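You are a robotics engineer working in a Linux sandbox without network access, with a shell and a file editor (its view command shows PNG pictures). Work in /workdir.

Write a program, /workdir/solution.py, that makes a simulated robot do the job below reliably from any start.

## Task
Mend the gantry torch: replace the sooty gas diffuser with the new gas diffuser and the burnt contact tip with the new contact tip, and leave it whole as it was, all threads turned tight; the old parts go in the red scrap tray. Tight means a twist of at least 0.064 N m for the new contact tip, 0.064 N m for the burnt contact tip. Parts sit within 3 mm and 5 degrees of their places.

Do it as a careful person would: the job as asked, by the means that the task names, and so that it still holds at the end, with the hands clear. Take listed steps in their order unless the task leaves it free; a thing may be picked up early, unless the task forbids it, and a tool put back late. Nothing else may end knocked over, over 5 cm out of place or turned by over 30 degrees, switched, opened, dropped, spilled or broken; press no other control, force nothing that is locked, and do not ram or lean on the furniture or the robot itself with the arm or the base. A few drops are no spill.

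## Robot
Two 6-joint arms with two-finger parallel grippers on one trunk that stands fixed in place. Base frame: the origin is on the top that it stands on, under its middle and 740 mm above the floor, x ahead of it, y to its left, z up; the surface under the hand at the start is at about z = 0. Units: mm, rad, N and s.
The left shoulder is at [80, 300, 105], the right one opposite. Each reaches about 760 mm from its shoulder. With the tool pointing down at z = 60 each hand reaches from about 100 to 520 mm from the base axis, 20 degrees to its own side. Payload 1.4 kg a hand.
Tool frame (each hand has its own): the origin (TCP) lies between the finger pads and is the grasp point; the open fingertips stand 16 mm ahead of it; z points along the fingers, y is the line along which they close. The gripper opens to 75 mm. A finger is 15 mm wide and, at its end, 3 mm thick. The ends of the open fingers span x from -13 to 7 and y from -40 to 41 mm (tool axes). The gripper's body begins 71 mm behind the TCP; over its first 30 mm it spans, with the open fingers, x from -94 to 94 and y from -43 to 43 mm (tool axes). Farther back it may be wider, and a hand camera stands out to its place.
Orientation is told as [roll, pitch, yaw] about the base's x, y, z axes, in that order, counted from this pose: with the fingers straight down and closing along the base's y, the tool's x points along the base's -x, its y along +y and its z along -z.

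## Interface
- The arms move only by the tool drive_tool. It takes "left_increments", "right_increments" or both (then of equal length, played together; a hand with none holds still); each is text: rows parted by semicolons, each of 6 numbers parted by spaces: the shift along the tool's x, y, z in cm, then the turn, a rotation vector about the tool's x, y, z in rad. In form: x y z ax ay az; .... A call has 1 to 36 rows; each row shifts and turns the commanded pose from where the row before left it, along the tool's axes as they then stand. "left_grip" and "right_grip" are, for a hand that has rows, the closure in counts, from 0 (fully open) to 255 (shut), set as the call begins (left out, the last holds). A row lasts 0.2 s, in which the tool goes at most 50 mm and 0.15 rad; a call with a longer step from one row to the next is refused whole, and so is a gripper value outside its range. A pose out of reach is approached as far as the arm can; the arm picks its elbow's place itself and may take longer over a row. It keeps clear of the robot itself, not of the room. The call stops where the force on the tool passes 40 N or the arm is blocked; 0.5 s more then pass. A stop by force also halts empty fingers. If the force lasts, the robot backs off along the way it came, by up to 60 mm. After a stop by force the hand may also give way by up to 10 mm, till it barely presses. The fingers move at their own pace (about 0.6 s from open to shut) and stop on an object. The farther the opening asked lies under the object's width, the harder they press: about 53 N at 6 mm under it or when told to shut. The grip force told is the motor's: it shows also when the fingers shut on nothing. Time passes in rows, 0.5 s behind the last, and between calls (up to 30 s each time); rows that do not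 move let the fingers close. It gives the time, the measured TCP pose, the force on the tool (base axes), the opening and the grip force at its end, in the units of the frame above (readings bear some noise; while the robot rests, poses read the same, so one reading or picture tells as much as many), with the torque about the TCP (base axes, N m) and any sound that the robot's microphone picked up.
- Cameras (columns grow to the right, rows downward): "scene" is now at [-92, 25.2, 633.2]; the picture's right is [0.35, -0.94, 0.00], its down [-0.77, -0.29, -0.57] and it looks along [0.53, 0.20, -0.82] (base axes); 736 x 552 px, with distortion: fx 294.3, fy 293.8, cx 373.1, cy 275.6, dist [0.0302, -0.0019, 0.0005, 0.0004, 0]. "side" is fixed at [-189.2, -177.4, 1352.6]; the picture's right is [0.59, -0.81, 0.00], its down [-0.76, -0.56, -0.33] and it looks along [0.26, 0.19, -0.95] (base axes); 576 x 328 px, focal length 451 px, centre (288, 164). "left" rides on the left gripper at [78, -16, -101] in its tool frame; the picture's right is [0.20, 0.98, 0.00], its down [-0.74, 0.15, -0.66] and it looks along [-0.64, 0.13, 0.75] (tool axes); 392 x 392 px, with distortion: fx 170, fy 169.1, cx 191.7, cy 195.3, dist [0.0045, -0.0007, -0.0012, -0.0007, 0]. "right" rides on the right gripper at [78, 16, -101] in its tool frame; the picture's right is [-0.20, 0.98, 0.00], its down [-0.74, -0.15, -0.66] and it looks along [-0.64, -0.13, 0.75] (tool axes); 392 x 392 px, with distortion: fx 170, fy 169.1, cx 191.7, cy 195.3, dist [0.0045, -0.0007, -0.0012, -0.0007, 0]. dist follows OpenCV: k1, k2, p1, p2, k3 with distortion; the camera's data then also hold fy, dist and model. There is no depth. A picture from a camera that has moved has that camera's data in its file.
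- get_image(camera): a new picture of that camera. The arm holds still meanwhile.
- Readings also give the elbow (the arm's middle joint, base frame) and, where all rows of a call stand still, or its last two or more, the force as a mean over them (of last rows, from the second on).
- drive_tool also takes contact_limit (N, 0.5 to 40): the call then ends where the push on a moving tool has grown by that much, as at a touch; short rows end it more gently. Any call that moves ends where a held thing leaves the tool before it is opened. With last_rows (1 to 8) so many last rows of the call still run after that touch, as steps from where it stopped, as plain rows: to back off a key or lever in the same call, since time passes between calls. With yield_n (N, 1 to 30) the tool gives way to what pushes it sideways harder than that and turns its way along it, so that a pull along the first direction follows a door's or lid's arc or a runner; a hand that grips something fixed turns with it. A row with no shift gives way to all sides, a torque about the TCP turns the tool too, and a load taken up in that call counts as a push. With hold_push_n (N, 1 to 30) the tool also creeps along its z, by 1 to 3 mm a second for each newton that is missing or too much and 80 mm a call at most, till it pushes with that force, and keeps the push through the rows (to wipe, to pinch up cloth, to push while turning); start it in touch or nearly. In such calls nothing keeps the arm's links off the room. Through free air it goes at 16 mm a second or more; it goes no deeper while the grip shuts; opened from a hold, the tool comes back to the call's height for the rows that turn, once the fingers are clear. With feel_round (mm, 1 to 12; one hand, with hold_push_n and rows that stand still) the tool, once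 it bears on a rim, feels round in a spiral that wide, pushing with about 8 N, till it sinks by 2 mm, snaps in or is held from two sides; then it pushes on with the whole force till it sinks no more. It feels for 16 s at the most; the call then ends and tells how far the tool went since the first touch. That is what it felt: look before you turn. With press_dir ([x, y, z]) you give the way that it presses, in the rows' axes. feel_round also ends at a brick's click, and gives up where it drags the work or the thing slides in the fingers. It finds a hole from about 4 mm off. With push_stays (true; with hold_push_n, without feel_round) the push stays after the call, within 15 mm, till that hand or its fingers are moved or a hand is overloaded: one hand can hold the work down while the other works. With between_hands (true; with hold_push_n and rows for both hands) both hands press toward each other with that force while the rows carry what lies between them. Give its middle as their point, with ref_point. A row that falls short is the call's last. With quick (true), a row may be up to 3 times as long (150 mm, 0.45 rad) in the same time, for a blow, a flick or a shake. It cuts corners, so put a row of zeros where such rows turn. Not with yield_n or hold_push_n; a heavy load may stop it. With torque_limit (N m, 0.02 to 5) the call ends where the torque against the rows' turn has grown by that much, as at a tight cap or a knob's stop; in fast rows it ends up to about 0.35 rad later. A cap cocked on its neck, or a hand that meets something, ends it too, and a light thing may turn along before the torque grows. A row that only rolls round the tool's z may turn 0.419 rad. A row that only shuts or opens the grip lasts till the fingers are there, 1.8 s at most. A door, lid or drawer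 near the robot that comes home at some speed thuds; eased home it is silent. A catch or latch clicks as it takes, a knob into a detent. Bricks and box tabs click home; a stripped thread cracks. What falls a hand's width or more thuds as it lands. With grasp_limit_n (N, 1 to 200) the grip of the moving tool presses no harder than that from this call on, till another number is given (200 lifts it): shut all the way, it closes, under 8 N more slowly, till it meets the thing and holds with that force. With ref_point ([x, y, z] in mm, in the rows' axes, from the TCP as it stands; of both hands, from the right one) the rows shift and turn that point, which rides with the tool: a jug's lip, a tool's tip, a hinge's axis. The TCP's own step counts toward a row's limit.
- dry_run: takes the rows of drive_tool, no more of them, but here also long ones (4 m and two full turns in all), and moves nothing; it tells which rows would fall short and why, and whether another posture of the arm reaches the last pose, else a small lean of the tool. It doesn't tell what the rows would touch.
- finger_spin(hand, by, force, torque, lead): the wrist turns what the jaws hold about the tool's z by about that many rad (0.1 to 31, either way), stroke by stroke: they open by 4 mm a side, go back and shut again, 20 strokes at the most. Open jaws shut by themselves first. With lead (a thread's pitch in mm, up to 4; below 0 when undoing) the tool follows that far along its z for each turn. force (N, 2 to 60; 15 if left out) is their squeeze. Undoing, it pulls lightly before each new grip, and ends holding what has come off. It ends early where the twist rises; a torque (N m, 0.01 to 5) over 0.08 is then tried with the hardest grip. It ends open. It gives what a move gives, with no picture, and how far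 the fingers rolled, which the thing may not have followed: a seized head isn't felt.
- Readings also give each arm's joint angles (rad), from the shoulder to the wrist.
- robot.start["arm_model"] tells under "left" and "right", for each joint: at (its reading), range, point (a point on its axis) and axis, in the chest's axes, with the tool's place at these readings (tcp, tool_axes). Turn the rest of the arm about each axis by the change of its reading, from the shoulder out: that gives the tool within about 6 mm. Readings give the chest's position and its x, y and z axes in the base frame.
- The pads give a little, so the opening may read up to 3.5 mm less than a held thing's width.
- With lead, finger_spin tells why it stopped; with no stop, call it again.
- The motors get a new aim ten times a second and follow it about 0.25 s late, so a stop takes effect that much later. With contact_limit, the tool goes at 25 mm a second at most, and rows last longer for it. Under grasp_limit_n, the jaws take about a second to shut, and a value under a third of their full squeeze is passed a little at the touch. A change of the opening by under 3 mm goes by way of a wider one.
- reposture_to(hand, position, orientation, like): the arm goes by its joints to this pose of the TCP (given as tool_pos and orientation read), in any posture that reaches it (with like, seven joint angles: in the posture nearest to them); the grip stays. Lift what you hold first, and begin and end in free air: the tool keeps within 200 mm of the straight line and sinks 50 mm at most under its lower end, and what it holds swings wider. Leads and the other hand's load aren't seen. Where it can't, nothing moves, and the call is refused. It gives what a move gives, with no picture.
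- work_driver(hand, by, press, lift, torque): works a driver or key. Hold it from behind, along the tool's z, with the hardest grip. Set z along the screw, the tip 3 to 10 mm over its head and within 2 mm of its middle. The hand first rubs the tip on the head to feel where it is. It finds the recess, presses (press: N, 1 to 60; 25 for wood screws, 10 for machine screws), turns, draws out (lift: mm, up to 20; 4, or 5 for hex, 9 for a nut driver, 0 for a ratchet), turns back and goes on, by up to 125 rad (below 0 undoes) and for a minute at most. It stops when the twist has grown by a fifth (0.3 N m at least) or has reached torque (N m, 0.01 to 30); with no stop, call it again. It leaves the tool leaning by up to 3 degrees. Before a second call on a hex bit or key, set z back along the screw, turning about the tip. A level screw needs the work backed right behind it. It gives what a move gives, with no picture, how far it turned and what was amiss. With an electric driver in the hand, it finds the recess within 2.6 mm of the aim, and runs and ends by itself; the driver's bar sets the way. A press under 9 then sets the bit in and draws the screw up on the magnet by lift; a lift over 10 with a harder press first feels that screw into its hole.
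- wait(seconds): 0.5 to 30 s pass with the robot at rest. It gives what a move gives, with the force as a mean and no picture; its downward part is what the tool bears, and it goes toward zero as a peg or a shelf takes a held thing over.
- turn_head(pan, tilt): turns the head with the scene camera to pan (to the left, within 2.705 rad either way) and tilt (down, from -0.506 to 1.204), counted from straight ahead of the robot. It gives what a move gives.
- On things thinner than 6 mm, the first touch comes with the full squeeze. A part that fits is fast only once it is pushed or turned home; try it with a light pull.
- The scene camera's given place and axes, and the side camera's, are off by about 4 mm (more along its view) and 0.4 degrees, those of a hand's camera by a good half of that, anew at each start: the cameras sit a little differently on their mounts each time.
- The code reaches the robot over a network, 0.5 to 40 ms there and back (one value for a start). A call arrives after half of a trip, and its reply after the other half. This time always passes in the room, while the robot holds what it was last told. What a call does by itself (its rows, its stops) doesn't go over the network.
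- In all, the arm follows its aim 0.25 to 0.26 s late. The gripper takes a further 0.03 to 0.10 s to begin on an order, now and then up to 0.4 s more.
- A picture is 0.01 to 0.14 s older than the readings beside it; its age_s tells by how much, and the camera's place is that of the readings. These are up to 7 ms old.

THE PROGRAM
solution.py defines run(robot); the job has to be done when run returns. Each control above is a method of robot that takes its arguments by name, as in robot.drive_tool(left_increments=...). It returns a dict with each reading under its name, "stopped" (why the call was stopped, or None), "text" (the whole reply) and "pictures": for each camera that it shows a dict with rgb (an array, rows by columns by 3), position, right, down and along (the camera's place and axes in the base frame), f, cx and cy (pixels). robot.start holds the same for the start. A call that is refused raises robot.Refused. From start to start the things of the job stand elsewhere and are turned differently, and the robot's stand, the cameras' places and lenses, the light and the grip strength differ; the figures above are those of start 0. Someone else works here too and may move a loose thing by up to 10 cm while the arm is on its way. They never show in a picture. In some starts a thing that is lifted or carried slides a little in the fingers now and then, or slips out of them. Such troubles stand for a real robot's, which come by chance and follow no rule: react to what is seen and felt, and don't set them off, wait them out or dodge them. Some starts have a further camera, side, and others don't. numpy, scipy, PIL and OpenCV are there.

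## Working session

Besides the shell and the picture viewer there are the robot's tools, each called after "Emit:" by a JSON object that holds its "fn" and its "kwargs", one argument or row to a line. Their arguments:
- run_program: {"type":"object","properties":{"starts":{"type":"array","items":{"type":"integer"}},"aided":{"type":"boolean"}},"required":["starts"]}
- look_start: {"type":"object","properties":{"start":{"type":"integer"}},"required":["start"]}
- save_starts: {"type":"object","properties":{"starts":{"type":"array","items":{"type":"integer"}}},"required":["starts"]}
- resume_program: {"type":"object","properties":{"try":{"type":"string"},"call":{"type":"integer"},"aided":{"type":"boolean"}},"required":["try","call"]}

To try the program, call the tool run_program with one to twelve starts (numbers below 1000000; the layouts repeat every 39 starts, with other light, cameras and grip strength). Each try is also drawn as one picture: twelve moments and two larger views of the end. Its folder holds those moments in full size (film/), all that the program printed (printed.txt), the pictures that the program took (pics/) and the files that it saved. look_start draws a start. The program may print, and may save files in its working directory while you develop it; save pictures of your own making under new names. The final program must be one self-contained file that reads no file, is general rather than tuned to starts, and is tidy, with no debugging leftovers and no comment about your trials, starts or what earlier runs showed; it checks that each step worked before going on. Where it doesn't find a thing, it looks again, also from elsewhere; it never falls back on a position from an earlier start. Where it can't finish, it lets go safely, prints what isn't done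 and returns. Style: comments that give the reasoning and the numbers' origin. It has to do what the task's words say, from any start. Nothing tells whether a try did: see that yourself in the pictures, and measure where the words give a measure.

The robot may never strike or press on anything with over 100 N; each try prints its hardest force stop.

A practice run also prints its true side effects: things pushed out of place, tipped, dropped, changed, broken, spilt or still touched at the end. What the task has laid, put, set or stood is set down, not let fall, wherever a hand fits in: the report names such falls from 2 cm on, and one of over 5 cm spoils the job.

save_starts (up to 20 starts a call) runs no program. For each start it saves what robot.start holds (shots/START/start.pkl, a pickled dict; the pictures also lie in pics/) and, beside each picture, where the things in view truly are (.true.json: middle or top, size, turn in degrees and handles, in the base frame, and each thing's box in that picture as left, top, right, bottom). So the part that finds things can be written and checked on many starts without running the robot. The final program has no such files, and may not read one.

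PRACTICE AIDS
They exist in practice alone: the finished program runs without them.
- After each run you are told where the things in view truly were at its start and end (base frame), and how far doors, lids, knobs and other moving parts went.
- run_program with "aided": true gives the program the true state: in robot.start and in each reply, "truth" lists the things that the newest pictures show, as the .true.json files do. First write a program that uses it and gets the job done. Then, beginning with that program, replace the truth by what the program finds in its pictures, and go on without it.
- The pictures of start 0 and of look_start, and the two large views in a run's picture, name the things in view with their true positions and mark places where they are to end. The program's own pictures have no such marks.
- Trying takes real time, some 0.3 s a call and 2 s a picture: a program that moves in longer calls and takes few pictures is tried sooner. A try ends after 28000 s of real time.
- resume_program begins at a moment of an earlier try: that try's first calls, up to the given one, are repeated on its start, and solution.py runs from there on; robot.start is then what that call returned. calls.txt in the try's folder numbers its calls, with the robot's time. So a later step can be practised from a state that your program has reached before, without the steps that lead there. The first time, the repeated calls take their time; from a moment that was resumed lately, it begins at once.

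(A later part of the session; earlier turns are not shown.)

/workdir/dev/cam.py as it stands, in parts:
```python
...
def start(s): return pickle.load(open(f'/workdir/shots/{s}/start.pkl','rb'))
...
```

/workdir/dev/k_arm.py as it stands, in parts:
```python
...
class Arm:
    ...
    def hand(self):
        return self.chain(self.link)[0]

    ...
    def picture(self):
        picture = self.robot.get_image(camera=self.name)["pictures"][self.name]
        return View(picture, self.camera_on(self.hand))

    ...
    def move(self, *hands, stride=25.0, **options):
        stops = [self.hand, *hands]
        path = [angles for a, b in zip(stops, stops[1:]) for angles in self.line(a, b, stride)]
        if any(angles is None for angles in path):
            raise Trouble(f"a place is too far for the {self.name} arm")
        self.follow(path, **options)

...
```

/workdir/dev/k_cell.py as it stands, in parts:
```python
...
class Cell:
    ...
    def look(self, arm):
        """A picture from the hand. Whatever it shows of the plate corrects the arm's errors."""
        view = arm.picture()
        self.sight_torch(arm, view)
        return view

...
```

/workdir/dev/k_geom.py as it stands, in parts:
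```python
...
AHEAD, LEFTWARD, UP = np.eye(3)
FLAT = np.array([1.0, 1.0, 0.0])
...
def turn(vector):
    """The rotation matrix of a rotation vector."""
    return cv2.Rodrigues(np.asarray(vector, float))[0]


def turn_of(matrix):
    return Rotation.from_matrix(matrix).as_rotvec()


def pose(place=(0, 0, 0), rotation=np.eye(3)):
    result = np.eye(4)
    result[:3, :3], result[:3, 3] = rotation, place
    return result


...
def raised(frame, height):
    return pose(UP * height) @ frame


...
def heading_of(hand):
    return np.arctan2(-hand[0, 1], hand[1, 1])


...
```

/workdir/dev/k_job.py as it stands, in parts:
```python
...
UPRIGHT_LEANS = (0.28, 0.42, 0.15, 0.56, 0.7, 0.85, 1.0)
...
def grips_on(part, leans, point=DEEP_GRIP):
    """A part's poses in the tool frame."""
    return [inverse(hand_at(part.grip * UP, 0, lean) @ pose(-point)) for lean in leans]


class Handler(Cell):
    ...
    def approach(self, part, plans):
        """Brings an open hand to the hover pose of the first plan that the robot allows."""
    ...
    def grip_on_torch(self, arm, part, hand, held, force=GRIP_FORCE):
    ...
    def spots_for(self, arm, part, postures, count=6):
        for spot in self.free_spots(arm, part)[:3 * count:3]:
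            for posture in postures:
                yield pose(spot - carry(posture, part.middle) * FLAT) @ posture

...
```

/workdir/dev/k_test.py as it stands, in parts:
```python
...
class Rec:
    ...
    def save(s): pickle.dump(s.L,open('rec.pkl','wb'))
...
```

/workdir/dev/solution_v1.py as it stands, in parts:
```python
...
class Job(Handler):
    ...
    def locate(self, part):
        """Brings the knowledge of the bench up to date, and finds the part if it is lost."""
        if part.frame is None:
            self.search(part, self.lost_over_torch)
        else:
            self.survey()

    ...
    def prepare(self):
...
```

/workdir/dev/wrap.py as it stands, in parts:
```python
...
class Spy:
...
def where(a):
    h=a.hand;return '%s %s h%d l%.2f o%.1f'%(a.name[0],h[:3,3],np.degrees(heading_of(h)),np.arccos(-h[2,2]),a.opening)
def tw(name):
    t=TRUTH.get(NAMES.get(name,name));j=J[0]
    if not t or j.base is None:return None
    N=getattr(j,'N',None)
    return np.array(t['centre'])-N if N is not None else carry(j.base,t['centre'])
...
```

```bash
cd /workdir/dev && cat k_arm.py; cat head.txt; cat ../runs/029_start30/printed.txt | head -30; sed -n 25,75p ../runs/029_start30/calls.txt | cut -c1-220
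```

```text
from k_vis import *

# ---------------------------------------------------------------------------
# An arm: where it truly is, and how to bring it somewhere
# ---------------------------------------------------------------------------

# How far the command must lead each joint before friction lets it move (rad), and the
# share of that lead which only winds up the gear; both from stepping single joints.
FRICTION_LEAD = np.array([12, 21, 19, 19.5, 20, 17]) * 1e-3
WIND_UP = np.array([0.34, 0.08, 0.03, 0.04, 0.12, 0.07])
JOINT_SETS = np.array(list(product((0, 1), repeat=6)))

# The errors that the hand camera measures against the torch: the joints' zeros, their
# bending under the arm's weight, a small rest that changes with the posture, and the
# shift and turn of the arm's foot and of the camera's mount.
ZEROS, BENDING, REST, FOOT, MOUNT = (slice(i, i + 6) for i in range(0, 30, 6))
USUAL_ERRORS = np.r_[np.array([0, 0, 0, 0, 0, 0, 0, 1.5, 0, 9, 18, 0]) * 1e-3, np.zeros(18)]
REST_SPREAD = 0.9e-3
ERROR_SPREAD = np.r_[[0.045] * 6, np.array([0.01, 2, 3, 8, 8, 0.01]) * 1e-3, [REST_SPREAD] * 6,
                     20, 10, 8, 0.015, 0.02, 0.015, [2.5] * 3, [0.004] * 3]


class Trouble(Exception):
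    """A step did not go as it should."""


class Arm:
    def __init__(self, robot, name):
        self.robot, self.name = robot, name
        self.shoulder_in_base = pose((60, 300 * SIDE[name], 105))
        self.shoulder = self.shoulder_in_base  # in the world frame, once the torch is found
        self.errors, self.doubt = USUAL_ERRORS.copy(), np.diag(ERROR_SPREAD**2)
        self.reply = robot.start
        self.command = self.link = backward(self.tool_reading())
        self.mount = (inverse(self.shoulder_in_base @ self.tool_reading())
                      @ given_pose(robot.start["pictures"][name]))
        self.lead, self.rest_lead = FRICTION_LEAD.copy(), np.zeros(6)
        self.in_step = self.sighted = self.calibrated = False
        self.troubled = []  # postures in which a step went wrong
        self.trail = []  # the paths by which it has come from its parking place
        self.load = self.held = None  # the part in the fingers, and its pose in the tool frame

    # -- readings and the error model

    def tool_reading(self):
        rotation = Rotation.from_euler("xyz", self.reply[self.name + "_orientation"]).as_matrix()
        return inverse(self.shoulder_in_base) @ pose(self.reply[self.name + "_tool_pos"], rotation @ FINGERS_DOWN)

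    @property
    def opening(self):
        return self.reply[self.name + "_grip_width"]

    def take(self, reply):
        """Notes a reply's readings. What was known of a joint's rest error fades as it turns."""
        self.reply = reply
        a = reply[self.name + "_joint angles"]
        side = SIDE[self.name]
        told = np.array([-side * a[0], a[1], a[3], a[4], side * (a[5] - np.pi / 2), side * a[6]])
        motors = (backward(self.tool_reading()) + told) / 2  # two readings with noise of their own
        link = motors - WIND_UP * (self.command - motors)
        kept = np.ones(len(self.errors))
        kept[REST] = 0.85 * np.exp(-abs(link - self.link) / 0.2)
        self.errors *= kept
        self.doubt = self.doubt * np.outer(kept, kept) + np.diag((1 - kept**2) * REST_SPREAD**2)
        self.link = link

    def offsets(self, link):
        return self.errors[ZEROS] + self.errors[REST] + self.errors[BENDING] * weight_torques(link)

    def foot(self):
        return self.shoulder @ nudge(self.errors[FOOT])

    def chain(self, link):
        """The true tool pose, joint points and joint axes at these link angles."""
        tool, points, axes = forward(link + self.offsets(link))
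        foot = self.foot()
        return foot @ tool, carry(foot, points), axes @ foot[:3, :3].T

    @property
    def hand(self):
        return self.chain(self.link)[0]

    def camera_on(self, hand):
        return hand @ self.mount @ nudge(self.errors[MOUNT])

    def angles_for(self, hand):
        true = backward(inverse(self.foot()) @ hand)
        return None if true is None else true - self.offsets(true - self.offsets(true))

    def camera_slopes(self):
        """The camera's step (shift of the world's origin, turn) for each of the errors."""
        hand, points, axes = self.chain(self.link)
        joints = np.c_[np.cross(points, axes), axes].T

        def own_steps(frame):
            rotation = frame[:3, :3]
            return np.block([[rotation, np.cross(frame[:3, 3], rotation.T).T], [np.zeros((3, 3)), rotation]])

        return np.hstack([joints, joints * weight_torques(self.link), joints,
                          own_steps(self.foot()), own_steps(self.camera_on(hand))])

    def learn(self, frame, covariance):
        """Kalman update of the errors from a camera pose that was fitted with their doubt as
        its prior; `covariance` is the doubt that this fit left."""
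        slopes = self.camera_slopes()
        before = slopes @ self.doubt @ slopes.T
        gain = self.doubt @ slopes.T @ np.linalg.inv(before)
        for _ in range(3):
            self.errors += gain @ step_of(frame @ inverse(self.camera_on(self.hand)))
        self.doubt -= gain @ (before - covariance) @ gain.T

    def picture(self):
        picture = self.robot.get_image(camera=self.name)["pictures"][self.name]
        return View(picture, self.camera_on(self.hand))

    def find_fingers(self, view):
        """Measures the camera's mount on the open fingers in its picture."""
        camera = self.mount @ nudge(self.errors[MOUNT])
        frame, view.frame = view.frame, camera
        # The fit moves the fingers in the camera's frame: the mount's step, reversed.
        def edges(moved, reach):
            points, found, normals = finger_edges(view, moved @ inverse(camera), reach)
            return carry(inverse(camera), points), found, normals

        before = self.doubt[MOUNT, MOUNT]
        step, covariance, count = match(view, edges, camera, before, (8, 6, 4, 3, 2.5))
        view.frame = frame
        if count < 50:
            return False
        gain = self.doubt[:, MOUNT] @ np.linalg.inv(before)
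        self.errors -= gain @ step
        self.doubt -= gain @ (before - covariance) @ gain.T
        view.frame = self.camera_on(self.hand)
        return True

    # -- moving

    def rows(self, commands):
        """The arguments of drive_tool or dry_run that lead through joint commands."""
        tools = [forward(angles)[0] for angles in [self.command, *commands]]
        steps = [step_of(inverse(a) @ b) * [0.1, 0.1, 0.1, 1, 1, 1] for a, b in zip(tools, tools[1:])]
        return {self.name + "_increments": "; ".join(" ".join(f"{v:.6f}" for v in s) for s in steps)}

    def allows(self, path, hands):
        """Whether the robot would let the arm along a path, and on through some hand poses,
        without meeting itself."""
        picks = np.unique(np.linspace(len(path) - 1, 0, 36 - len(hands)).round().astype(int))
        links = [path[i] for i in picks] + [self.angles_for(hand) for hand in hands]
        return (all(link is not None for link in links)
                and "fall short" not in self.robot.dry_run(**self.rows(links))["text"])

    def send(self, commands, closure=None, **options):
        """Plays joint commands as rows of drive_tool."""
        rows, ahead = [self.command], list(commands)
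        while ahead:
            step = step_of(inverse(forward(rows[-1])[0]) @ forward(ahead[0])[0])
            if norm(step[:3]) > 45 or norm(step[3:]) > 0.14 or abs(ahead[0] - rows[-1]).max() > 0.15:
                ahead.insert(0, (rows[-1] + ahead[0]) / 2)  # too long for one row
            else:
                rows.append(ahead.pop(0))
        if closure is not None:
            options[self.name + "_grip"] = int(closure)
        for first in range(1, len(rows), 36):
            reply = self.robot.drive_tool(**self.rows(rows[first:first + 36]), **options)
            self.command = rows[first:first + 36][-1]
            if reply["stopped"]:
                self.lose_step(reply)
                raise Trouble(f"the {self.name} arm stopped: {reply['stopped']}")
            self.take(reply)

    def lose_step(self, reply):
        """After a call that ended early the robot holds about where it is."""
        self.reply = reply
        self.command = backward(self.tool_reading())
        self.take(reply)
        self.in_step = False

    def get_in_step(self):
        """Rows only shift the command; this sets it outright. For free air."""
        tool = self.shoulder_in_base @ forward(self.link)[0]
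        self.in_step = True
        try:
            reply = self.robot.reposture_to(
                hand=self.name, position=list(tool[:3, 3]),
                orientation=list(Rotation.from_matrix(tool[:3, :3] @ FINGERS_DOWN).as_euler("xyz")))
        except self.robot.Refused:
            return  # what is left of the difference is learnt as the lead at rest
        self.command = self.link
        self.take(reply)

    def follow(self, path, free=True, **options):
        """Leads the joints along link angles, each by its friction's lead, and then lets the
        command fall back so that friction holds them. Free moves refine the leads."""
        path = np.array([self.link, *path])
        ways = np.sign(np.diff(path, axis=0)) * (np.ptp(path, axis=0) > 1.5e-3)
        commands = [path[0] + self.rest_lead + 0.8 * ways[0] * self.lead]
        commands += list(path[1:] + self.rest_lead + ways * self.lead)
        commands += [commands[-1]] * 2 + [path[-1] + self.rest_lead]
        self.send(commands, **options)
        if "out of reach" in self.reply["text"]:  # harmless if it was only the lead
            if abs(path[-1] - self.link).max() > 0.04:
                raise Trouble(f"the {self.name} arm would meet the robot")
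        elif free:
            tail = np.array([np.argmax(np.r_[way[::-1] != way[-1], True]) for way in ways.T])
            travel = abs(path[-1] - path[len(path) - 1 - tail, np.arange(6)])
            short = np.clip(path[-1] - self.link, -0.012, 0.012) * (ways[-1] != 0)
            self.rest_lead += 0.3 * short * np.where(travel > 0.012, 1, 0.5)
            self.lead = np.clip(self.lead + 0.12 * short * ways[-1], 0.7 * FRICTION_LEAD, 1.4 * FRICTION_LEAD)

    def line(self, start, end, stride=25.0):
        """Link angles along the straight line between hand poses, `stride` mm to a row."""
        step = step_of(inverse(start) @ end)
        count = int(max(norm(step[:3]), 250 * norm(step[3:])) / stride) + 1
        return [self.angles_for(start @ nudge(step * (i + 1) / count)) for i in range(count)]

    def move(self, *hands, stride=25.0, **options):
        stops = [self.hand, *hands]
        path = [angles for a, b in zip(stops, stops[1:]) for angles in self.line(a, b, stride)]
        if any(angles is None for angles in path):
            raise Trouble(f"a place is too far for the {self.name} arm")
        self.follow(path, **options)

    def settle(self, hand, within=0.6, point=(0, 0, 0), height=1.5):
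        """Brings a point of the tool to where it lies in this hand pose: `within` so many mm
        across and `height` mm in height, the tool's tilt within 0.025 rad.

        Every joint that moves slips by some mrad at random, which is most of a millimetre at
        the tool. So each trim uses the set of joints that leaves the least expected error.
        """
        goal = carry(hand, point)
        weights = within / np.array([within, within, height, 0.025, 0.025, 0.04])
        for _ in range(8):
            now, points, axes = self.chain(self.link)
            miss = weights * np.r_[goal - carry(now, point), turn_of(hand[:3, :3] @ now[:3, :3].T)]
            if max(norm(miss[:2]), abs(miss[2]), norm(miss[3:])) < within:
                break
            levers = weights * np.c_[np.cross(axes, carry(now, point) - points), axes]
            changes = np.array([np.linalg.solve(used @ used.T + 9 * np.eye(6), used @ miss)
                                for used in JOINT_SETS[..., None] * levers])
            changes *= abs(changes) > 0.002  # less would not overcome the friction
            slips = (changes != 0) @ (0.12 * FRICTION_LEAD * norm(levers)) ** 2
            errors = norm(miss - changes @ levers) ** 2 + np.where(changes.any(1), slips, np.inf)
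            self.follow([self.link + changes[errors.argmin()]])
        if norm(goal - carry(self.hand, point)) > 5:
            raise Trouble(f"the {self.name} hand does not get to its place")

    def holds(self, part):
        """The pads give by up to 3.5 mm; across its corners a tip is 1.7 mm wider."""
        return -3.5 < self.opening - part.width < 2.5

    def jaws(self, opening, force=200):
        """Sets the opening; shutting on a thing, the jaws press with `force` at most."""
        closure = np.clip(round(255 * (1 - opening / FULL_OPENING)), 0, 255)
        self.send([self.command] * (3 if force == 200 else 7), closure, grasp_limit_n=force)
        return self.opening
"""Mends the gantry torch: nozzle off, burnt tip and sooty diffuser into the scrap tray,
new diffuser on, new tip screwed in tight, nozzle pressed back on.

The arms' readings are off by degrees, while the parts fit within a millimetre or two. So the
hand cameras measure each arm's errors against the torch's blue plate, all through the job,
and all moves are planned in joint angles, where the joints' friction can be allowed for.
Every step checks its result, and after trouble takes up from what is then seen.
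"""

Trouble in the step 'put the sooty gas diffuser in the scrap tray': the sooty gas diffuser is not in the fingers
Trouble in the step 'put the sooty gas diffuser in the scrap tray': the sooty gas diffuser is not to be found
Trouble in the step 'put the sooty gas diffuser in the scrap tray': the sooty gas diffuser is not to be found
Trouble in the step 'put the sooty gas diffuser in the scrap tray': the sooty gas diffuser is not to be found
Trouble in the step 'put the sooty gas diffuser in the scrap tray': the sooty gas diffuser is not to be found
Trouble in the step 'put the sooty gas diffuser in the scrap tray': the sooty gas diffuser is not to be found
Not done: put the sooty gas diffuser in the scrap tray; fit the new gas diffuser; screw the new contact tip in tight; put the nozzle back on; take the hands clear
25 58.9 s dry_run
26 63.4 s drive_tool
27 63.4 s get_image
28 64.1 s dry_run
29 71.9 s drive_tool
30 71.9 s get_image
31 72.3 s dry_run
32 80.0 s drive_tool
33 81.8 s drive_tool
34 81.8 s get_image
35 86.3 s drive_tool
36 86.4 s dry_run
37 92.0 s drive_tool
38 92.0 s get_image
39 95.4 s drive_tool
40 97.0 s drive_tool
41 98.5 s drive_tool
42 101.2 s drive_tool
43 104.4 s drive_tool
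44 105.2 s dry_run
45 110.1 s drive_tool
46 110.1 s get_image
47 113.0 s drive_tool
48 115.1 s drive_tool
49 116.7 s drive_tool
50 118.0 s drive_tool
51 120.7 s drive_tool
52 121.2 s dry_run
53 129.0 s drive_tool
54 131.1 s drive_tool
55 131.1 s get_image
56 133.2 s get_image
57 139.2 s drive_tool
58 139.4 s dry_run
59 144.9 s drive_tool
60 144.9 s get_image
61 147.3 s drive_tool
62 150.1 s drive_tool
63 154.6 s drive_tool
64 156.1 s drive_tool
65 157.8 s drive_tool
66 162.4 s drive_tool
67 163.9 s drive_tool
68 165.4 s drive_tool
69 168.1 s drive_tool
70 172.9 s drive_tool
71 174.4 s drive_tool
72 175.7 s drive_tool
73 180.3 s drive_tool
74 181.8 s drive_tool
75 183.3 s drive_tool
```

```bash
cd /workdir && cat > solution.py <<'EOF'
import numpy as np
def run(robot):
    s = robot.start
    for k in s:
        if k not in ("pictures","arm_model","truth","text"):
            print(k, s[k])
    print(s["text"])
    r = robot.get_image(camera="right")
    print(r.get("truth"))
    r = robot.get_image(camera="left")
    print(r.get("truth"))
    r = robot.get_image(camera="scene")
    print(r.get("truth"))
EOF
ls runs/029_start30 runs/029_start30/pics | head -40; cat dev/sol_wrap.py; cat dev/wrap.py
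```

```text
runs/029_start30:
calls.txt
film
film.png
pics
printed.txt
solution.py

runs/029_start30/pics:
000_left.json
000_left.png
000_right.json
000_right.png
000_scene.json
000_scene.png
000_side.json
000_side.png
010_scene.json
010_scene.png
014_right.json
014_right.png
018_right.json
018_right.png
023_right.json
023_right.png
031_left.json
031_left.png
035_left.json
035_left.png
039_left.json
039_left.png
044_scene.json
044_scene.png
049_right.json
049_right.png
060_right.json
060_right.png
071_scene.json
071_scene.png
072_scene.json
import sys
sys.path.insert(0,'/workdir/dev')
from wrap import run
# development only: logs what the job does, records the hand pictures with believed poses
import os
os.environ['OMP_NUM_THREADS']='1'
from k_steps import *
import k_arm,k_cell,k_job,k_steps,pickle,time,traceback
np.set_printoptions(precision=1,suppress=True,linewidth=200)
cv2.setNumThreads(1)
LOG=None;REC=[];J=[None];TRUTH={};NCALL=[0];NOW=[0.]
NAMES={'nozzle':'long copper nozzle','scrap tray':'red scrap tray'}
def log(*a):
    print('%4d %4.0f'%(NCALL[0],NOW[0]),*a,file=LOG,flush=True)
class Spy:
    def __init__(s,r):s._r=r;s.start=r.start;s.Refused=r.Refused
    def __getattr__(s,n):
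        f=getattr(s._r,n)
        def g(**k):
            try:r=f(**k)
            except s.Refused as e:log('REFUSED',n,e);raise
            finally:NCALL[0]+=1
            if 'time' in r:NOW[0]=r['time']
            if n=='get_image' and r.get('truth'):
                TRUTH.clear();TRUTH.update({t['name']:t for t in r['truth'] if 'centre' in t})
            h=[l for l in r.get('text','').split('\n') if 'heard' in l]
            if h or r.get('stopped'):log('   !!',n,h,r.get('stopped'))
            if n=='drive_tool' and 'out of reach' in r['text']:log('   oor:',r['text'][r['text'].index('out of reach'):][40:170].replace('\n',' '))
            if n=='dry_run' and 'fall short' in r['text']:log('   dry:',r['text'][:150].replace('\n',' '))
            return r
        return g
def where(a):
    h=a.hand;return '%s %s h%d l%.2f o%.1f'%(a.name[0],h[:3,3],np.degrees(heading_of(h)),np.arccos(-h[2,2]),a.opening)
def tw(name):
    t=TRUTH.get(NAMES.get(name,name));j=J[0]
    if not t or j.base is None:return None
    N=getattr(j,'N',None)
    return np.array(t['centre'])-N if N is not None else carry(j.base,t['centre'])
def hook(cls,name,after=None,before=None):
    f=getattr(cls,name)
    def g(self,*a,**k):
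        if before:log(name,before(self,*a,**k))
        r=f(self,*a,**k)
        if after:
            m=after(self,r,*a,**k)
            if m is not None:log(name,m)
        return r
    setattr(cls,name,g)
def rec(j,arm,view,tag):
    REC.append(dict(tag=tag,n=NCALL[0],h=arm and arm.name,rgb=view.rgb.astype(np.uint8),focal=view.focal,centre=view.centre,dist=view.dist,frame=view.frame.copy(),
      hand=arm and arm.hand,opening=arm and arm.opening,link=arm and arm.link.copy(),load=arm and arm.load and arm.load.name,held=arm and arm.held,
      things={t.name:t.frame for t in j.things},truth={k:(tw(k),v['yaw'],v['tilt']) for k,v in TRUTH.items()}))
def st(j,r,arm,view):
    rec(j,arm,view,'look');S=arm.camera_slopes();d=np.sqrt(np.trace((S@arm.doubt@S.T)[:3,:3]))
    m='#%d %s %s sd%.1f'%(len(REC)-1,r,where(arm),d)
    if arm.load and tw(arm.load.name) is not None:m+=' load err %s'%(carry(arm.hand@arm.held,arm.load.middle)-tw(arm.load.name))
    return m
hook(Cell,'sight_torch',st)
def se(j,r,view,thing,arm=None):
    t=tw(thing.name)
    if not r:return '%s NO (true %s)'%(thing.name,t)
    return '%s %s %s fit%.2f err %s'%(thing.name,thing.centre,'up' if thing.frame[2,2]>.7 else 'lying%d'%np.degrees(np.arctan2(thing.frame[1,2],thing.frame[0,2])),thing.fit,t is not None and thing.centre-t)
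hook(Cell,'sees',se)
hook(Cell,'survey',lambda j,r,*a:rec(j,None,j.overview,'survey') or '#%d'%(len(REC)-1))
hook(Cell,'search',before=lambda j,t,*a:t.name)
hook(Handler,'approach',lambda j,r,p,pl:'%s cost%d op%d arc%d %s'%(p.name,r.cost,r.opening,len(r.arc),where(r.arm)))
hook(Handler,'shut_on',lambda j,r,a,p,*k:where(a)+' F%s'%np.array(a.reply[a.name+'_ft_force']))
hook(Handler,'lift',lambda j,r,a,p,*k,**kw:where(a))
def ml(j,r,a,v):
    t=tw(a.load.name);return '%s %d -> err %s'%(j.fitted[0]*[1,1,1,57,57,57],j.fitted[1],t is not None and carry(a.hand@a.held,a.load.middle)-t)
hook(Handler,'measure_load',ml)
hook(Handler,'bring',lambda j,r,a,*k,**kw:'%s goal %s'%(where(a),r[0][:3,3]))
hook(Handler,'let_go',before=lambda j,a,p,away:where(a)+' foot %s F%s'%((a.hand@a.held)[:3,3] if a.load else '',np.array(a.reply[a.name+'_ft_force'])))
hook(Job,'holds_fast',lambda j,r,a:'%s rose %.1f %s'%(r,j.rose,where(a)))
hook(Job,'swing_back',before=lambda j,p,arc:where(p.arm)+' tw %s'%getattr(j,'twists',''))
hook(Job,'foot_height',lambda j,r,a:'%s F%s'%((a.hand@a.held)[:3,3],np.array(a.reply[a.name+'_ft_force'])))
hook(Job,'check_on_torch',lambda j,r,*a:'%.2f'%j.share)
hook(Job,'check_scrapped',lambda j,r,*a:'%.2f'%j.share)
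hook(Job,'tighten',lambda j,r,*a:'%s friction %.2f'%(j.twists,j.friction))
hook(Job,'fit_nozzle',lambda j,r,*a:'%s %d'%(j.fitted[0]*[1,1,1,57,57,57],j.fitted[1]))
_settle=Arm.settle
def settle(a,hand,within=.6,point=(0,0,0),**k):
    M=[];f=a.follow
    def g(*x,**y):M.append(carry(hand,point)-carry(a.hand,point));f(*x,**y)
    a.follow=g
    try:_settle(a,hand,within,point,**k)
    finally:
        del a.follow
        if len(M)>6:log('settle',*M,carry(hand,point)-carry(a.hand,point))
Arm.settle=settle
for n in 'prepare take_nozzle_off fit_diffuser fit_tip fit_nozzle recover'.split():hook(Job,n,before=lambda j:'========')
hook(Job,'scrap',before=lambda j,p:'======== '+p.name)
_init=Trouble.__init__
def ti(s,*a):_init(s,*a);log('TROUBLE',*a)
Trouble.__init__=ti
def run(robot):
    global LOG
    LOG=open('log.txt','w');t0=time.process_time()
    j=J[0]=Job(Spy(robot))
    for t in robot.start.get('truth') or []:
        if t['name']=='long copper nozzle':j.N=np.array(t['centre'])*FLAT
    try:j.run()
    except Exception:traceback.print_exc(file=LOG);print('CRASH',traceback.format_exc()[-600:])
    finally:
        pickle.dump(REC,open('rec.pkl','wb'));print('calls',NCALL[0],'pics',len(REC),'time',NOW[0],'cpu %d'%(time.process_time()-t0))
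```

Emit:
{"fn": "resume_program", "kwargs": {
  "try": "029_start30",
  "call": 43,
  "aided": true
}}

```text
start 30: the program ran to its end; ended at 104 s after 3 calls; force stops 0; side effects: tn nozzle is still touched; picture: runs/031_start30/film.png
truly, at the start (base frame, mm): new gas diffuser middle [196.0, -216.0, 10.0], turned 108.0 degrees; new contact tip middle [241.0, -206.0, 23.0], turned -5.0 degrees; long copper nozzle middle [280.0, -140.0, 103.0], turned -90.0 degrees; scrap top [270.0, 160.0, 4.0], turned -90.0 degrees; leaflet middle [504.0, -181.0, 133.0], turned -72.0 degrees; red scrap tray middle [270.0, 160.0, 16.0], turned -90.0 degrees
truly, at the end (base frame, mm): new gas diffuser middle [196.0, -216.0, 10.0], turned 108.0 degrees; new contact tip middle [241.0, -206.0, 23.0], turned -5.0 degrees; long copper nozzle middle [279.0, -141.0, 197.0], turned -91.0 degrees; sooty gas diffuser middle [280.0, -140.0, 89.0], turned -90.0 degrees; burnt contact tip middle [280.0, -140.0, 117.0], turned -90.0 degrees; scrap top [270.0, 160.0, 4.0], turned -90.0 degrees; leaflet middle [504.0, -181.0, 133.0], turned -72.0 degrees; red scrap tray middle [270.0, 160.0, 16.0], turned -90.0 degrees
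ze': [124.0, 94.0], 'yaw': -90.0}, {'name': 'leaflet', 'centre': [504.0, -181.0, 133.0], 'size': [420.0, 193.0, 265.0], 'yaw': -72.0, 'tilt': 0, 'foot_top_z': [0.0, 265.0]}, {'name': 'red scrap tray', 'centre': [270.0, 160.0, 16.0], 'size': [130.0, 100.0, 32.0], 'yaw': -90.0, 'tilt': 0, 'foot_top_z': [0.0, 32.0]}]
[{'name': 'new gas diffuser', 'centre': [196.0, -216.0, 10.0], 'size': [20.0, 20.0, 20.0], 'yaw': 108.0, 'tilt': 0, 'foot_top_z': [0.0, 20.0]}, {'name': 'new contact tip', 'centre': [241.0, -206.0, 23.0], 'size': [13.0, 11.0, 45.0], 'yaw': -5.0, 'tilt': 0, 'foot_top_z': [0.0, 45.0]}, {'name': 'long copper nozzle', 'centre': [279.0, -141.0, 197.0], 'size': [28.0, 28.0, 76.0], 'yaw': -91.0, 'tilt': 2, 'foot_top_z': [158.0, 235.0]}, {'name': 'sooty gas diffuser', 'centre': [280.0, -140.0, 89.0], 'size': [20.0, 20.0, 20.0], 'yaw': -90.0, 'tilt': 0, 'foot_top_z': [79.0, 99.0]}, {'name': 'burnt contact tip', 'centre': [280.0, -140.0, 117.0], 'size': [13.0, 11.0, 45.0], 'yaw': -90.0, 'tilt': 0, 'foot_top_z': [94.0, 139.0]}, {'name': 'scrap', 'top': [270.0, 160.0, 4.0], 'size': [124.0, 94.0], 'yaw': -90.0}, {'name': 'leaflet', 'centre': [504.0, -181.0, 133.0], 'size': [420.0, 193.0, 265.0], 'yaw': -72.0, 'tilt': 0, 'foot_top_z': [0.0, 265.0]}, {'name': 'red scrap tray', 'centre': [270.0, 160.0, 16.0], 'size': [130.0, 100.0, 32.0], 'yaw': -90.0, 'tilt': 0, 'foot_top_z': [0.0, 32.0]}]
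[{'name': 'new gas diffuser', 'centre': [196.0, -216.0, 10.0], 'size': [20.0, 20.0, 20.0], 'yaw': 108.0, 'tilt': 0, 'foot_top_z': [0.0, 20.0]}, {'name': 'new contact tip', 'centre': [241.0, -206.0, 23.0], 'size': [13.0, 11.0, 45.0], 'yaw': -5.0, 'tilt': 0, 'foot_top_z': [0.0, 45.0]}, {'name': 'long copper nozzle', 'centre': [279.0, -141.0, 197.0], 'size': [28.0, 28.0, 76.0], 'yaw': -91.0, 'tilt': 2, 'foot_top_z': [158.0, 235.0]}, {'name': 'sooty gas diffuser', 'centre': [280.0, -140.0, 89.0], 'size': [20.0, 20.0, 20.0], 'yaw': -90.0, 'tilt': 0, 'foot_top_z': [79.0, 99.0]}, {'name': 'burnt contact tip', 'centre': [280.0, -140.0, 117.0], 'size': [13.0, 11.0, 45.0], 'yaw': -90.0, 'tilt': 0, 'foot_top_z': [94.0, 139.0]}, {'name': 'scrap', 'top': [270.0, 160.0, 4.0], 'size': [124.0, 94.0], 'yaw': -90.0}, {'name': 'leaflet', 'centre': [504.0, -181.0, 133.0], 'size': [420.0, 193.0, 265.0], 'yaw': -72.0, 'tilt': 0, 'foot_top_z': [0.0, 265.0]}, {'name': 'red scrap tray', 'centre': [270.0, 160.0, 16.0], 'size': [130.0, 100.0, 32.0], 'yaw': -90.0, 'tilt': 0, 'foot_top_z': [0.0, 32.0]}]
```

```bash
cd /workdir && cat > solution.py <<'EOF'
import numpy as np
def run(robot):
    s = robot.start
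    print(s["time"], s["right_tool_pos"], s["left_tool_pos"])
    for c in ("right","left","scene"):
        r = robot.get_image(camera=c)
        print(c, [(t["name"], t.get("centre"), t.get("tilt")) for t in r.get("truth") if "diff" in t["name"] or "nozz" in t["name"]])
EOF
head -30 runs/031_start30/printed.txt | cut -c1-200; ls runs/031_start30/pics; sed -n 170,190p runs/029_start30/calls.txt
```

```text
stopped None
time 104.3
left_tool_pos [218.9, 411.7, 214.9]
left_orientation [0.021, -0.302, 0.597]
left_ft_force [-0.1, 0.2, 0.0]
left_ft_torque [0.04, 0.03, -0.01]
left_grip_width 75.0
left_grip_force 0.3
left_joint angles [-0.593, -0.332, 0.0, 1.723, 1.447, 1.593, 0.003]
left_elbow [4.7, 262.9, 356.9]
right_tool_pos [277.8, -141.0, 221.8]
right_orientation [-0.007, -0.297, 1.026]
right_ft_force [-0.1, -0.7, -2.8]
right_ft_torque [-0.01, -0.01, 0.04]
right_grip_width 27.6
right_grip_force 26.0
right_joint angles [0.627, -0.038, 0.0, 1.459, 1.445, 1.464, -0.384]
right_elbow [70.3, -295.1, 370.0]
right joints allow a turn about the tool's z of [2.618, -1.745]
chest position [0.0, 0.0, 105.0]
chest axes [[1.0, 0.0, 0.0], [0.0, 1.0, 0.0], [0.0, 0.0, 1.0]]
head pan, tilt [0.0, 1.0]
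heard pop
time: 104.3
left_tool_pos: [218.9, 411.7, 214.9]
left_orientation: [0.021, -0.302, 0.597]
left_ft_force: [-0.1, 0.2, 0.0]
left_ft_torque: [0.04, 0.03, -0.01]
left_grip_width: 75.0
left_grip_force: 0.3
059_right.json
059_right.png
060_left.json
060_left.png
061_scene.json
061_scene.png
170 404.1 s drive_tool
171 405.4 s drive_tool
172 408.1 s drive_tool
173 408.1 s get_image
174 408.9 s dry_run
175 416.7 s drive_tool
176 420.2 s drive_tool
177 420.2 s get_image
178 426.0 s drive_tool
179 426.1 s dry_run
180 431.9 s drive_tool
181 431.9 s get_image
182 434.5 s drive_tool
183 436.1 s drive_tool
184 437.7 s drive_tool
185 439.2 s drive_tool
186 442.1 s drive_tool
187 444.1 s wait
188 445.5 s drive_tool
189 448.2 s drive_tool
190 448.4 s dry_run
```

Emit:
{"fn": "resume_program", "kwargs": {
  "try": "029_start30",
  "call": 60,
  "aided": true
}}

```text
start 30: the program ran to its end; ended at 145 s after 3 calls; force stops 0; side effects: none; picture: runs/032_start30/film.png
truly, at the start (base frame, mm): new gas diffuser middle [196.0, -216.0, 10.0], turned 108.0 degrees; new contact tip middle [241.0, -206.0, 23.0], turned -5.0 degrees; long copper nozzle middle [280.0, -140.0, 103.0], turned -90.0 degrees; scrap top [270.0, 160.0, 4.0], turned -90.0 degrees; leaflet middle [504.0, -181.0, 133.0], turned -72.0 degrees; red scrap tray middle [270.0, 160.0, 16.0], turned -90.0 degrees
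truly, at the end (base frame, mm): new gas diffuser middle [196.0, -216.0, 10.0], turned 108.0 degrees; new contact tip middle [241.0, -206.0, 23.0], turned -5.0 degrees; long copper nozzle middle [156.0, 1.0, 38.0], turned -91.0 degrees; sooty gas diffuser middle [280.0, -140.0, 89.0], turned -90.0 degrees; burnt contact tip middle [280.0, -140.0, 117.0], turned -90.0 degrees; scrap top [270.0, 160.0, 4.0], turned -90.0 degrees; leaflet middle [504.0, -181.0, 133.0], turned -72.0 degrees; red scrap tray middle [270.0, 160.0, 16.0], turned -90.0 degrees
144.7 [278.8, -134.3, 172.8] [219.3, 411.9, 214.8]
right [('new gas diffuser', [196.0, -216.0, 10.0], 0), ('long copper nozzle', [156.0, 1.0, 38.0], 0), ('sooty gas diffuser', [280.0, -140.0, 89.0], 0)]
left [('new gas diffuser', [196.0, -216.0, 10.0], 0), ('long copper nozzle', [156.0, 1.0, 38.0], 0), ('sooty gas diffuser', [280.0, -140.0, 89.0], 0)]
scene [('new gas diffuser', [196.0, -216.0, 10.0], 0), ('long copper nozzle', [156.0, 1.0, 38.0], 0), ('sooty gas diffuser', [280.0, -140.0, 89.0], 0)]
```

Emit:
{"fn": "resume_program", "kwargs": {
  "try": "029_start30",
  "call": 181,
  "aided": true
}}

```text
start 30: the program ran to its end; ended at 432 s after 3 calls; force stops 0; side effects: none; picture: runs/033_start30/film.png
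truly, at the start (base frame, mm): new gas diffuser middle [196.0, -216.0, 10.0], turned 108.0 degrees; new contact tip middle [241.0, -206.0, 23.0], turned -5.0 degrees; long copper nozzle middle [280.0, -140.0, 103.0], turned -90.0 degrees; scrap top [270.0, 160.0, 4.0], turned -90.0 degrees; leaflet middle [504.0, -181.0, 133.0], turned -72.0 degrees; red scrap tray middle [270.0, 160.0, 16.0], turned -90.0 degrees
truly, at the end (base frame, mm): new gas diffuser middle [196.0, -216.0, 10.0], turned 108.0 degrees; new contact tip middle [241.0, -206.0, 23.0], turned -5.0 degrees; long copper nozzle middle [156.0, 1.0, 38.0], turned -91.0 degrees; sooty gas diffuser middle [280.0, -140.0, 89.0], turned -90.0 degrees; burnt contact tip middle [274.0, 131.0, 27.0], turned -1.0 degrees; scrap top [270.0, 160.0, 4.0], turned -90.0 degrees; leaflet middle [504.0, -181.0, 133.0], turned -72.0 degrees; red scrap tray middle [270.0, 160.0, 16.0], turned -90.0 degrees
431.5 [278.8, -136.4, 149.9] [220.7, 410.6, 214.7]
right [('new gas diffuser', [196.0, -216.0, 10.0], 0), ('long copper nozzle', [156.0, 1.0, 38.0], 0), ('sooty gas diffuser', [280.0, -140.0, 89.0], 0)]
left [('new gas diffuser', [196.0, -216.0, 10.0], 0), ('long copper nozzle', [156.0, 1.0, 38.0], 0), ('sooty gas diffuser', [280.0, -140.0, 89.0], 0)]
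scene [('new gas diffuser', [196.0, -216.0, 10.0], 0), ('long copper nozzle', [156.0, 1.0, 38.0], 0), ('sooty gas diffuser', [280.0, -140.0, 89.0], 0)]
```

```bash
cd /workdir && ls runs/029_start30/pics | grep png | head -40 | tr '\n' ' '; ls runs/032_start30/pics runs/033_start30/pics
```

```text
000_left.png 000_right.png 000_scene.png 000_side.png 010_scene.png 014_right.png 018_right.png 023_right.png 031_left.png 035_left.png 039_left.png 044_scene.png 049_right.png 060_right.png 071_scene.png 072_scene.png 077_right.png 110_right.png 148_right.png 190_right.png 201_right.png 207_right.png 212_scene.png 216_right.png 228_scene.png 231_right.png 234_right.png 240_left.png 243_left.png 249_right.png 255_right.png 260_right.png 266_left.png 271_left.png 277_left.png 282_right.png 287_right.png 292_right.png 297_left.png 303_left.png runs/032_start30/pics:
080_right.json
080_right.png
081_right.json
081_right.png
082_left.json
082_left.png
083_scene.json
083_scene.png

runs/033_start30/pics:
221_right.json
221_right.png
222_right.json
222_right.png
223_left.json
223_left.png
224_scene.json
224_scene.png
```

```bash
cd /workdir && python3 -c "
from PIL import Image
a=[Image.open(p).convert('RGB') for p in ['runs/029_start30/pics/077_right.png','runs/032_start30/pics/081_right.png','runs/029_start30/pics/216_right.png','runs/033_start30/pics/222_right.png']]
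W=Image.new('RGB',(784*2,784*2))
for i,im in enumerate(a):W.paste(im.resize((784,784),Image.LANCZOS),((i%2)*784,(i//2)*784))
W.save('pics/s.png')"; cat runs/029_start30/pics/216_right.json | head -c 600
```

```text
{"position": [191.4, -196.9, 222.7], "right": [-0.5368, 0.8417, 0.0575], "down": [0.4522, 0.2296, 0.8619], "along": [0.7122, 0.4886, -0.5039], "f": 170.0, "cx": 191.7, "cy": 195.3, "fy": 169.1, "dist": [0.0045, -0.0007, -0.0012, -0.0007, 0], "model": "radial", "age_s": 0.054}
```

View /workdir/pics/s.png

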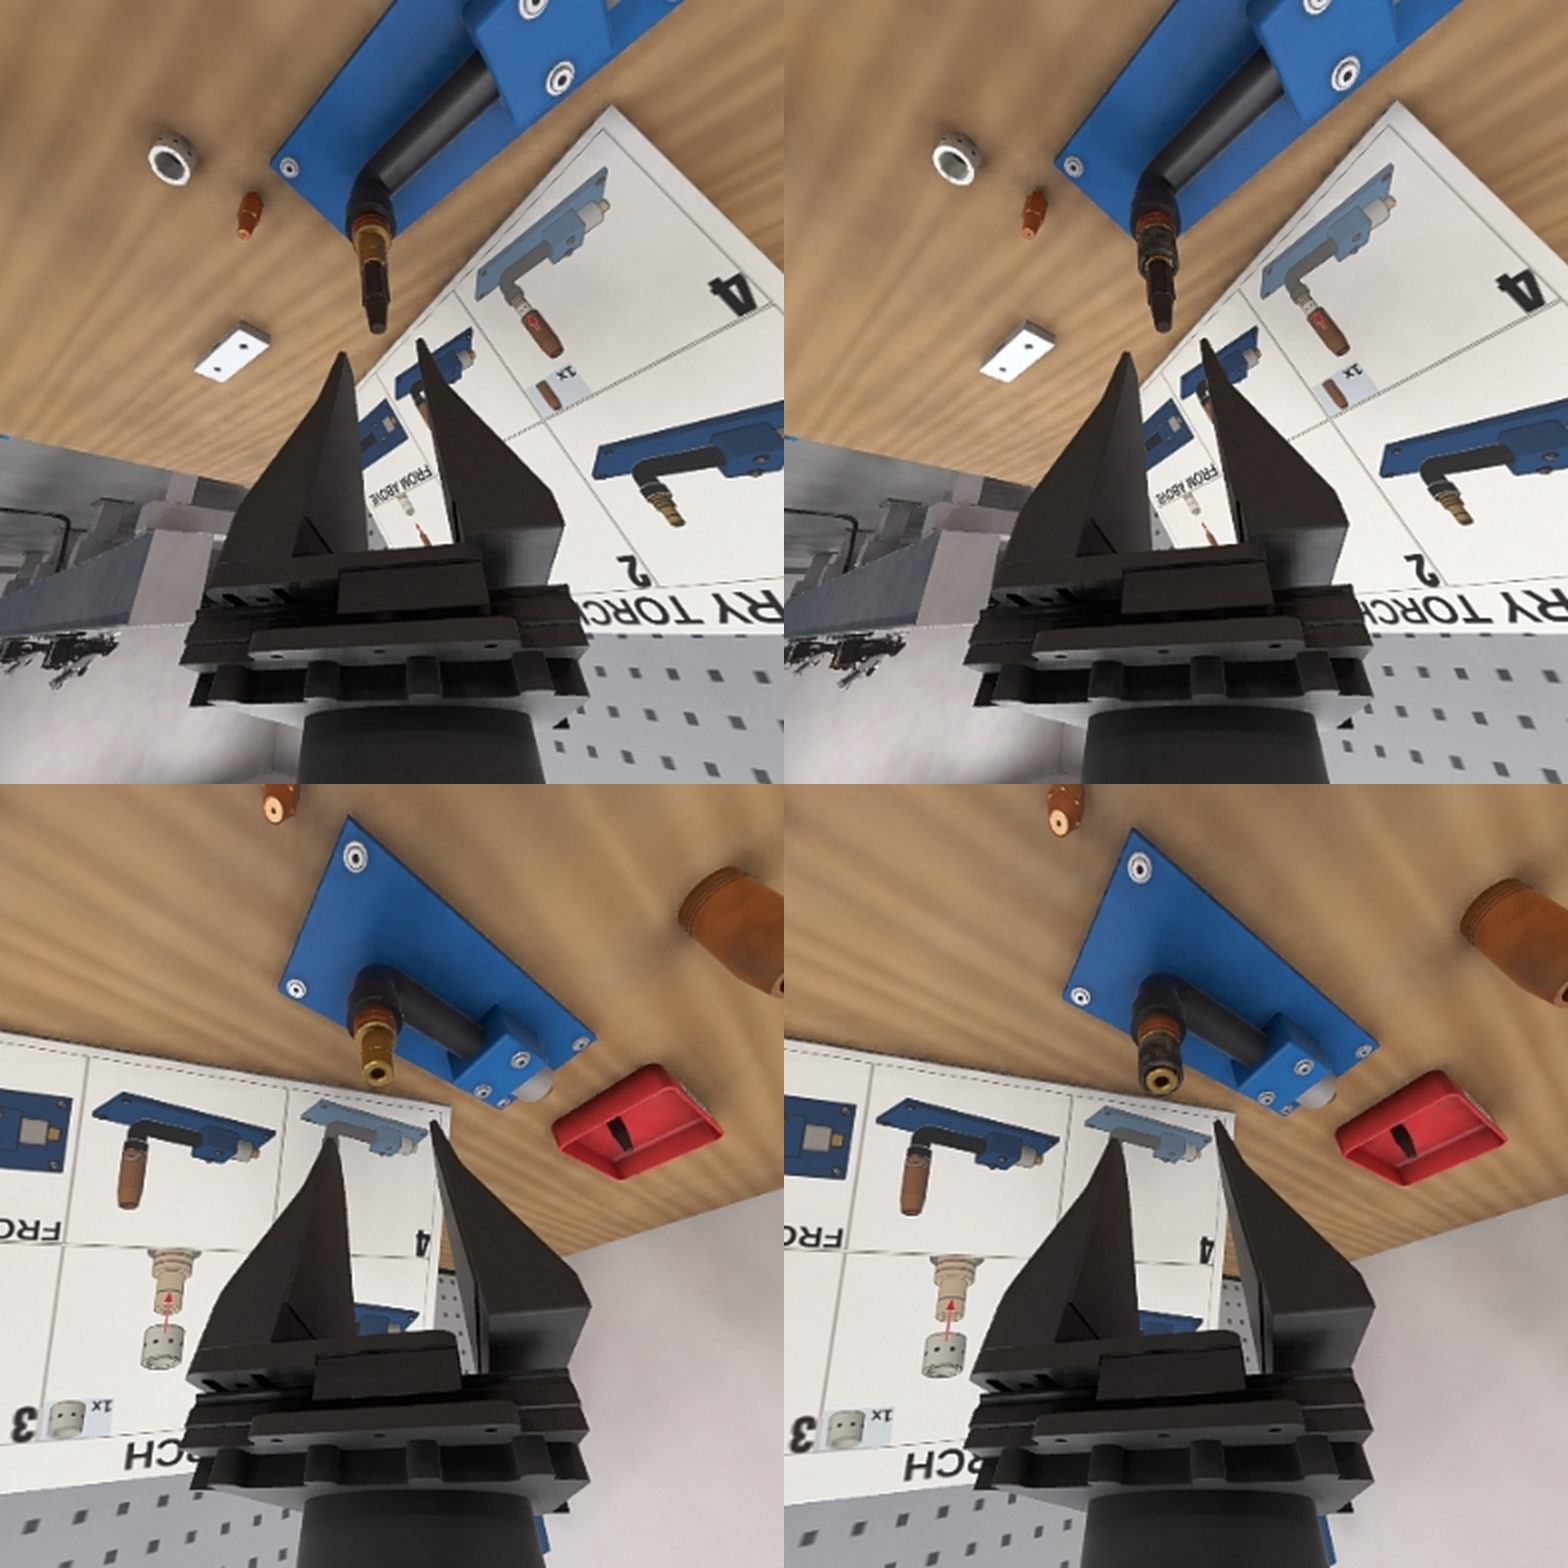

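```bash
cd /workdir/dev && cat > probe_pull.py <<'EOF'
from wrap import *
import wrap
def probe(j):
    j.prepare()
    part=j.nozzle
    j.locate(part)
    plans = j.plans(part, grips_on(part, UPRIGHT_LEANS[:4]), lambda arm: j.spots_for(arm, part, [pose()]))
    plan=j.approach(part,plans);arm,way=plan.arm,plan.way
    j.look(arm);j.grip_on_torch(arm,part,way.hand,plan.held)
    h0=arm.hand
    def rep(tag):
        d=arm.hand[:3,3]-h0[:3,3];hd=heading_of(h0);R=turn(UP*-hd)
        F=R@j.base[:3,:3]@np.array(arm.reply[arm.name+'_ft_force'])
        tilt=np.degrees(R@turn_of(arm.hand[:3,:3]@h0[:3,:3].T))
        hear='pop' in arm.reply['text']
        arm.picture()
        n=TRUTH.get('long copper nozzle')
        print(tag,'d',R@d,'turn',tilt,'F',F,'pop' if hear else '','noz',R@tw('nozzle'),n['tilt'],'diff',tw('sooty gas diffuser'))
    print(where(arm));rep('grip')
    for z in (10,20,30,40,55,70,97):
        arm.move(raised(way.hand,z),stride=12.,free=False);rep(z)
def run(robot):
    wrap.LOG=open('log.txt','w')
    j=J[0]=Job(Spy(robot));j.lost_over_torch=False
    for t in robot.start.get('truth') or []:
        if t['name']=='long copper nozzle':j.N=np.array(t['centre'])*FLAT
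    probe(j)
EOF
cat > ../solution.py <<'EOF'
import sys
sys.path.insert(0,'/workdir/dev')
from probe_pull import run
EOF
```

```text
(no output)
```

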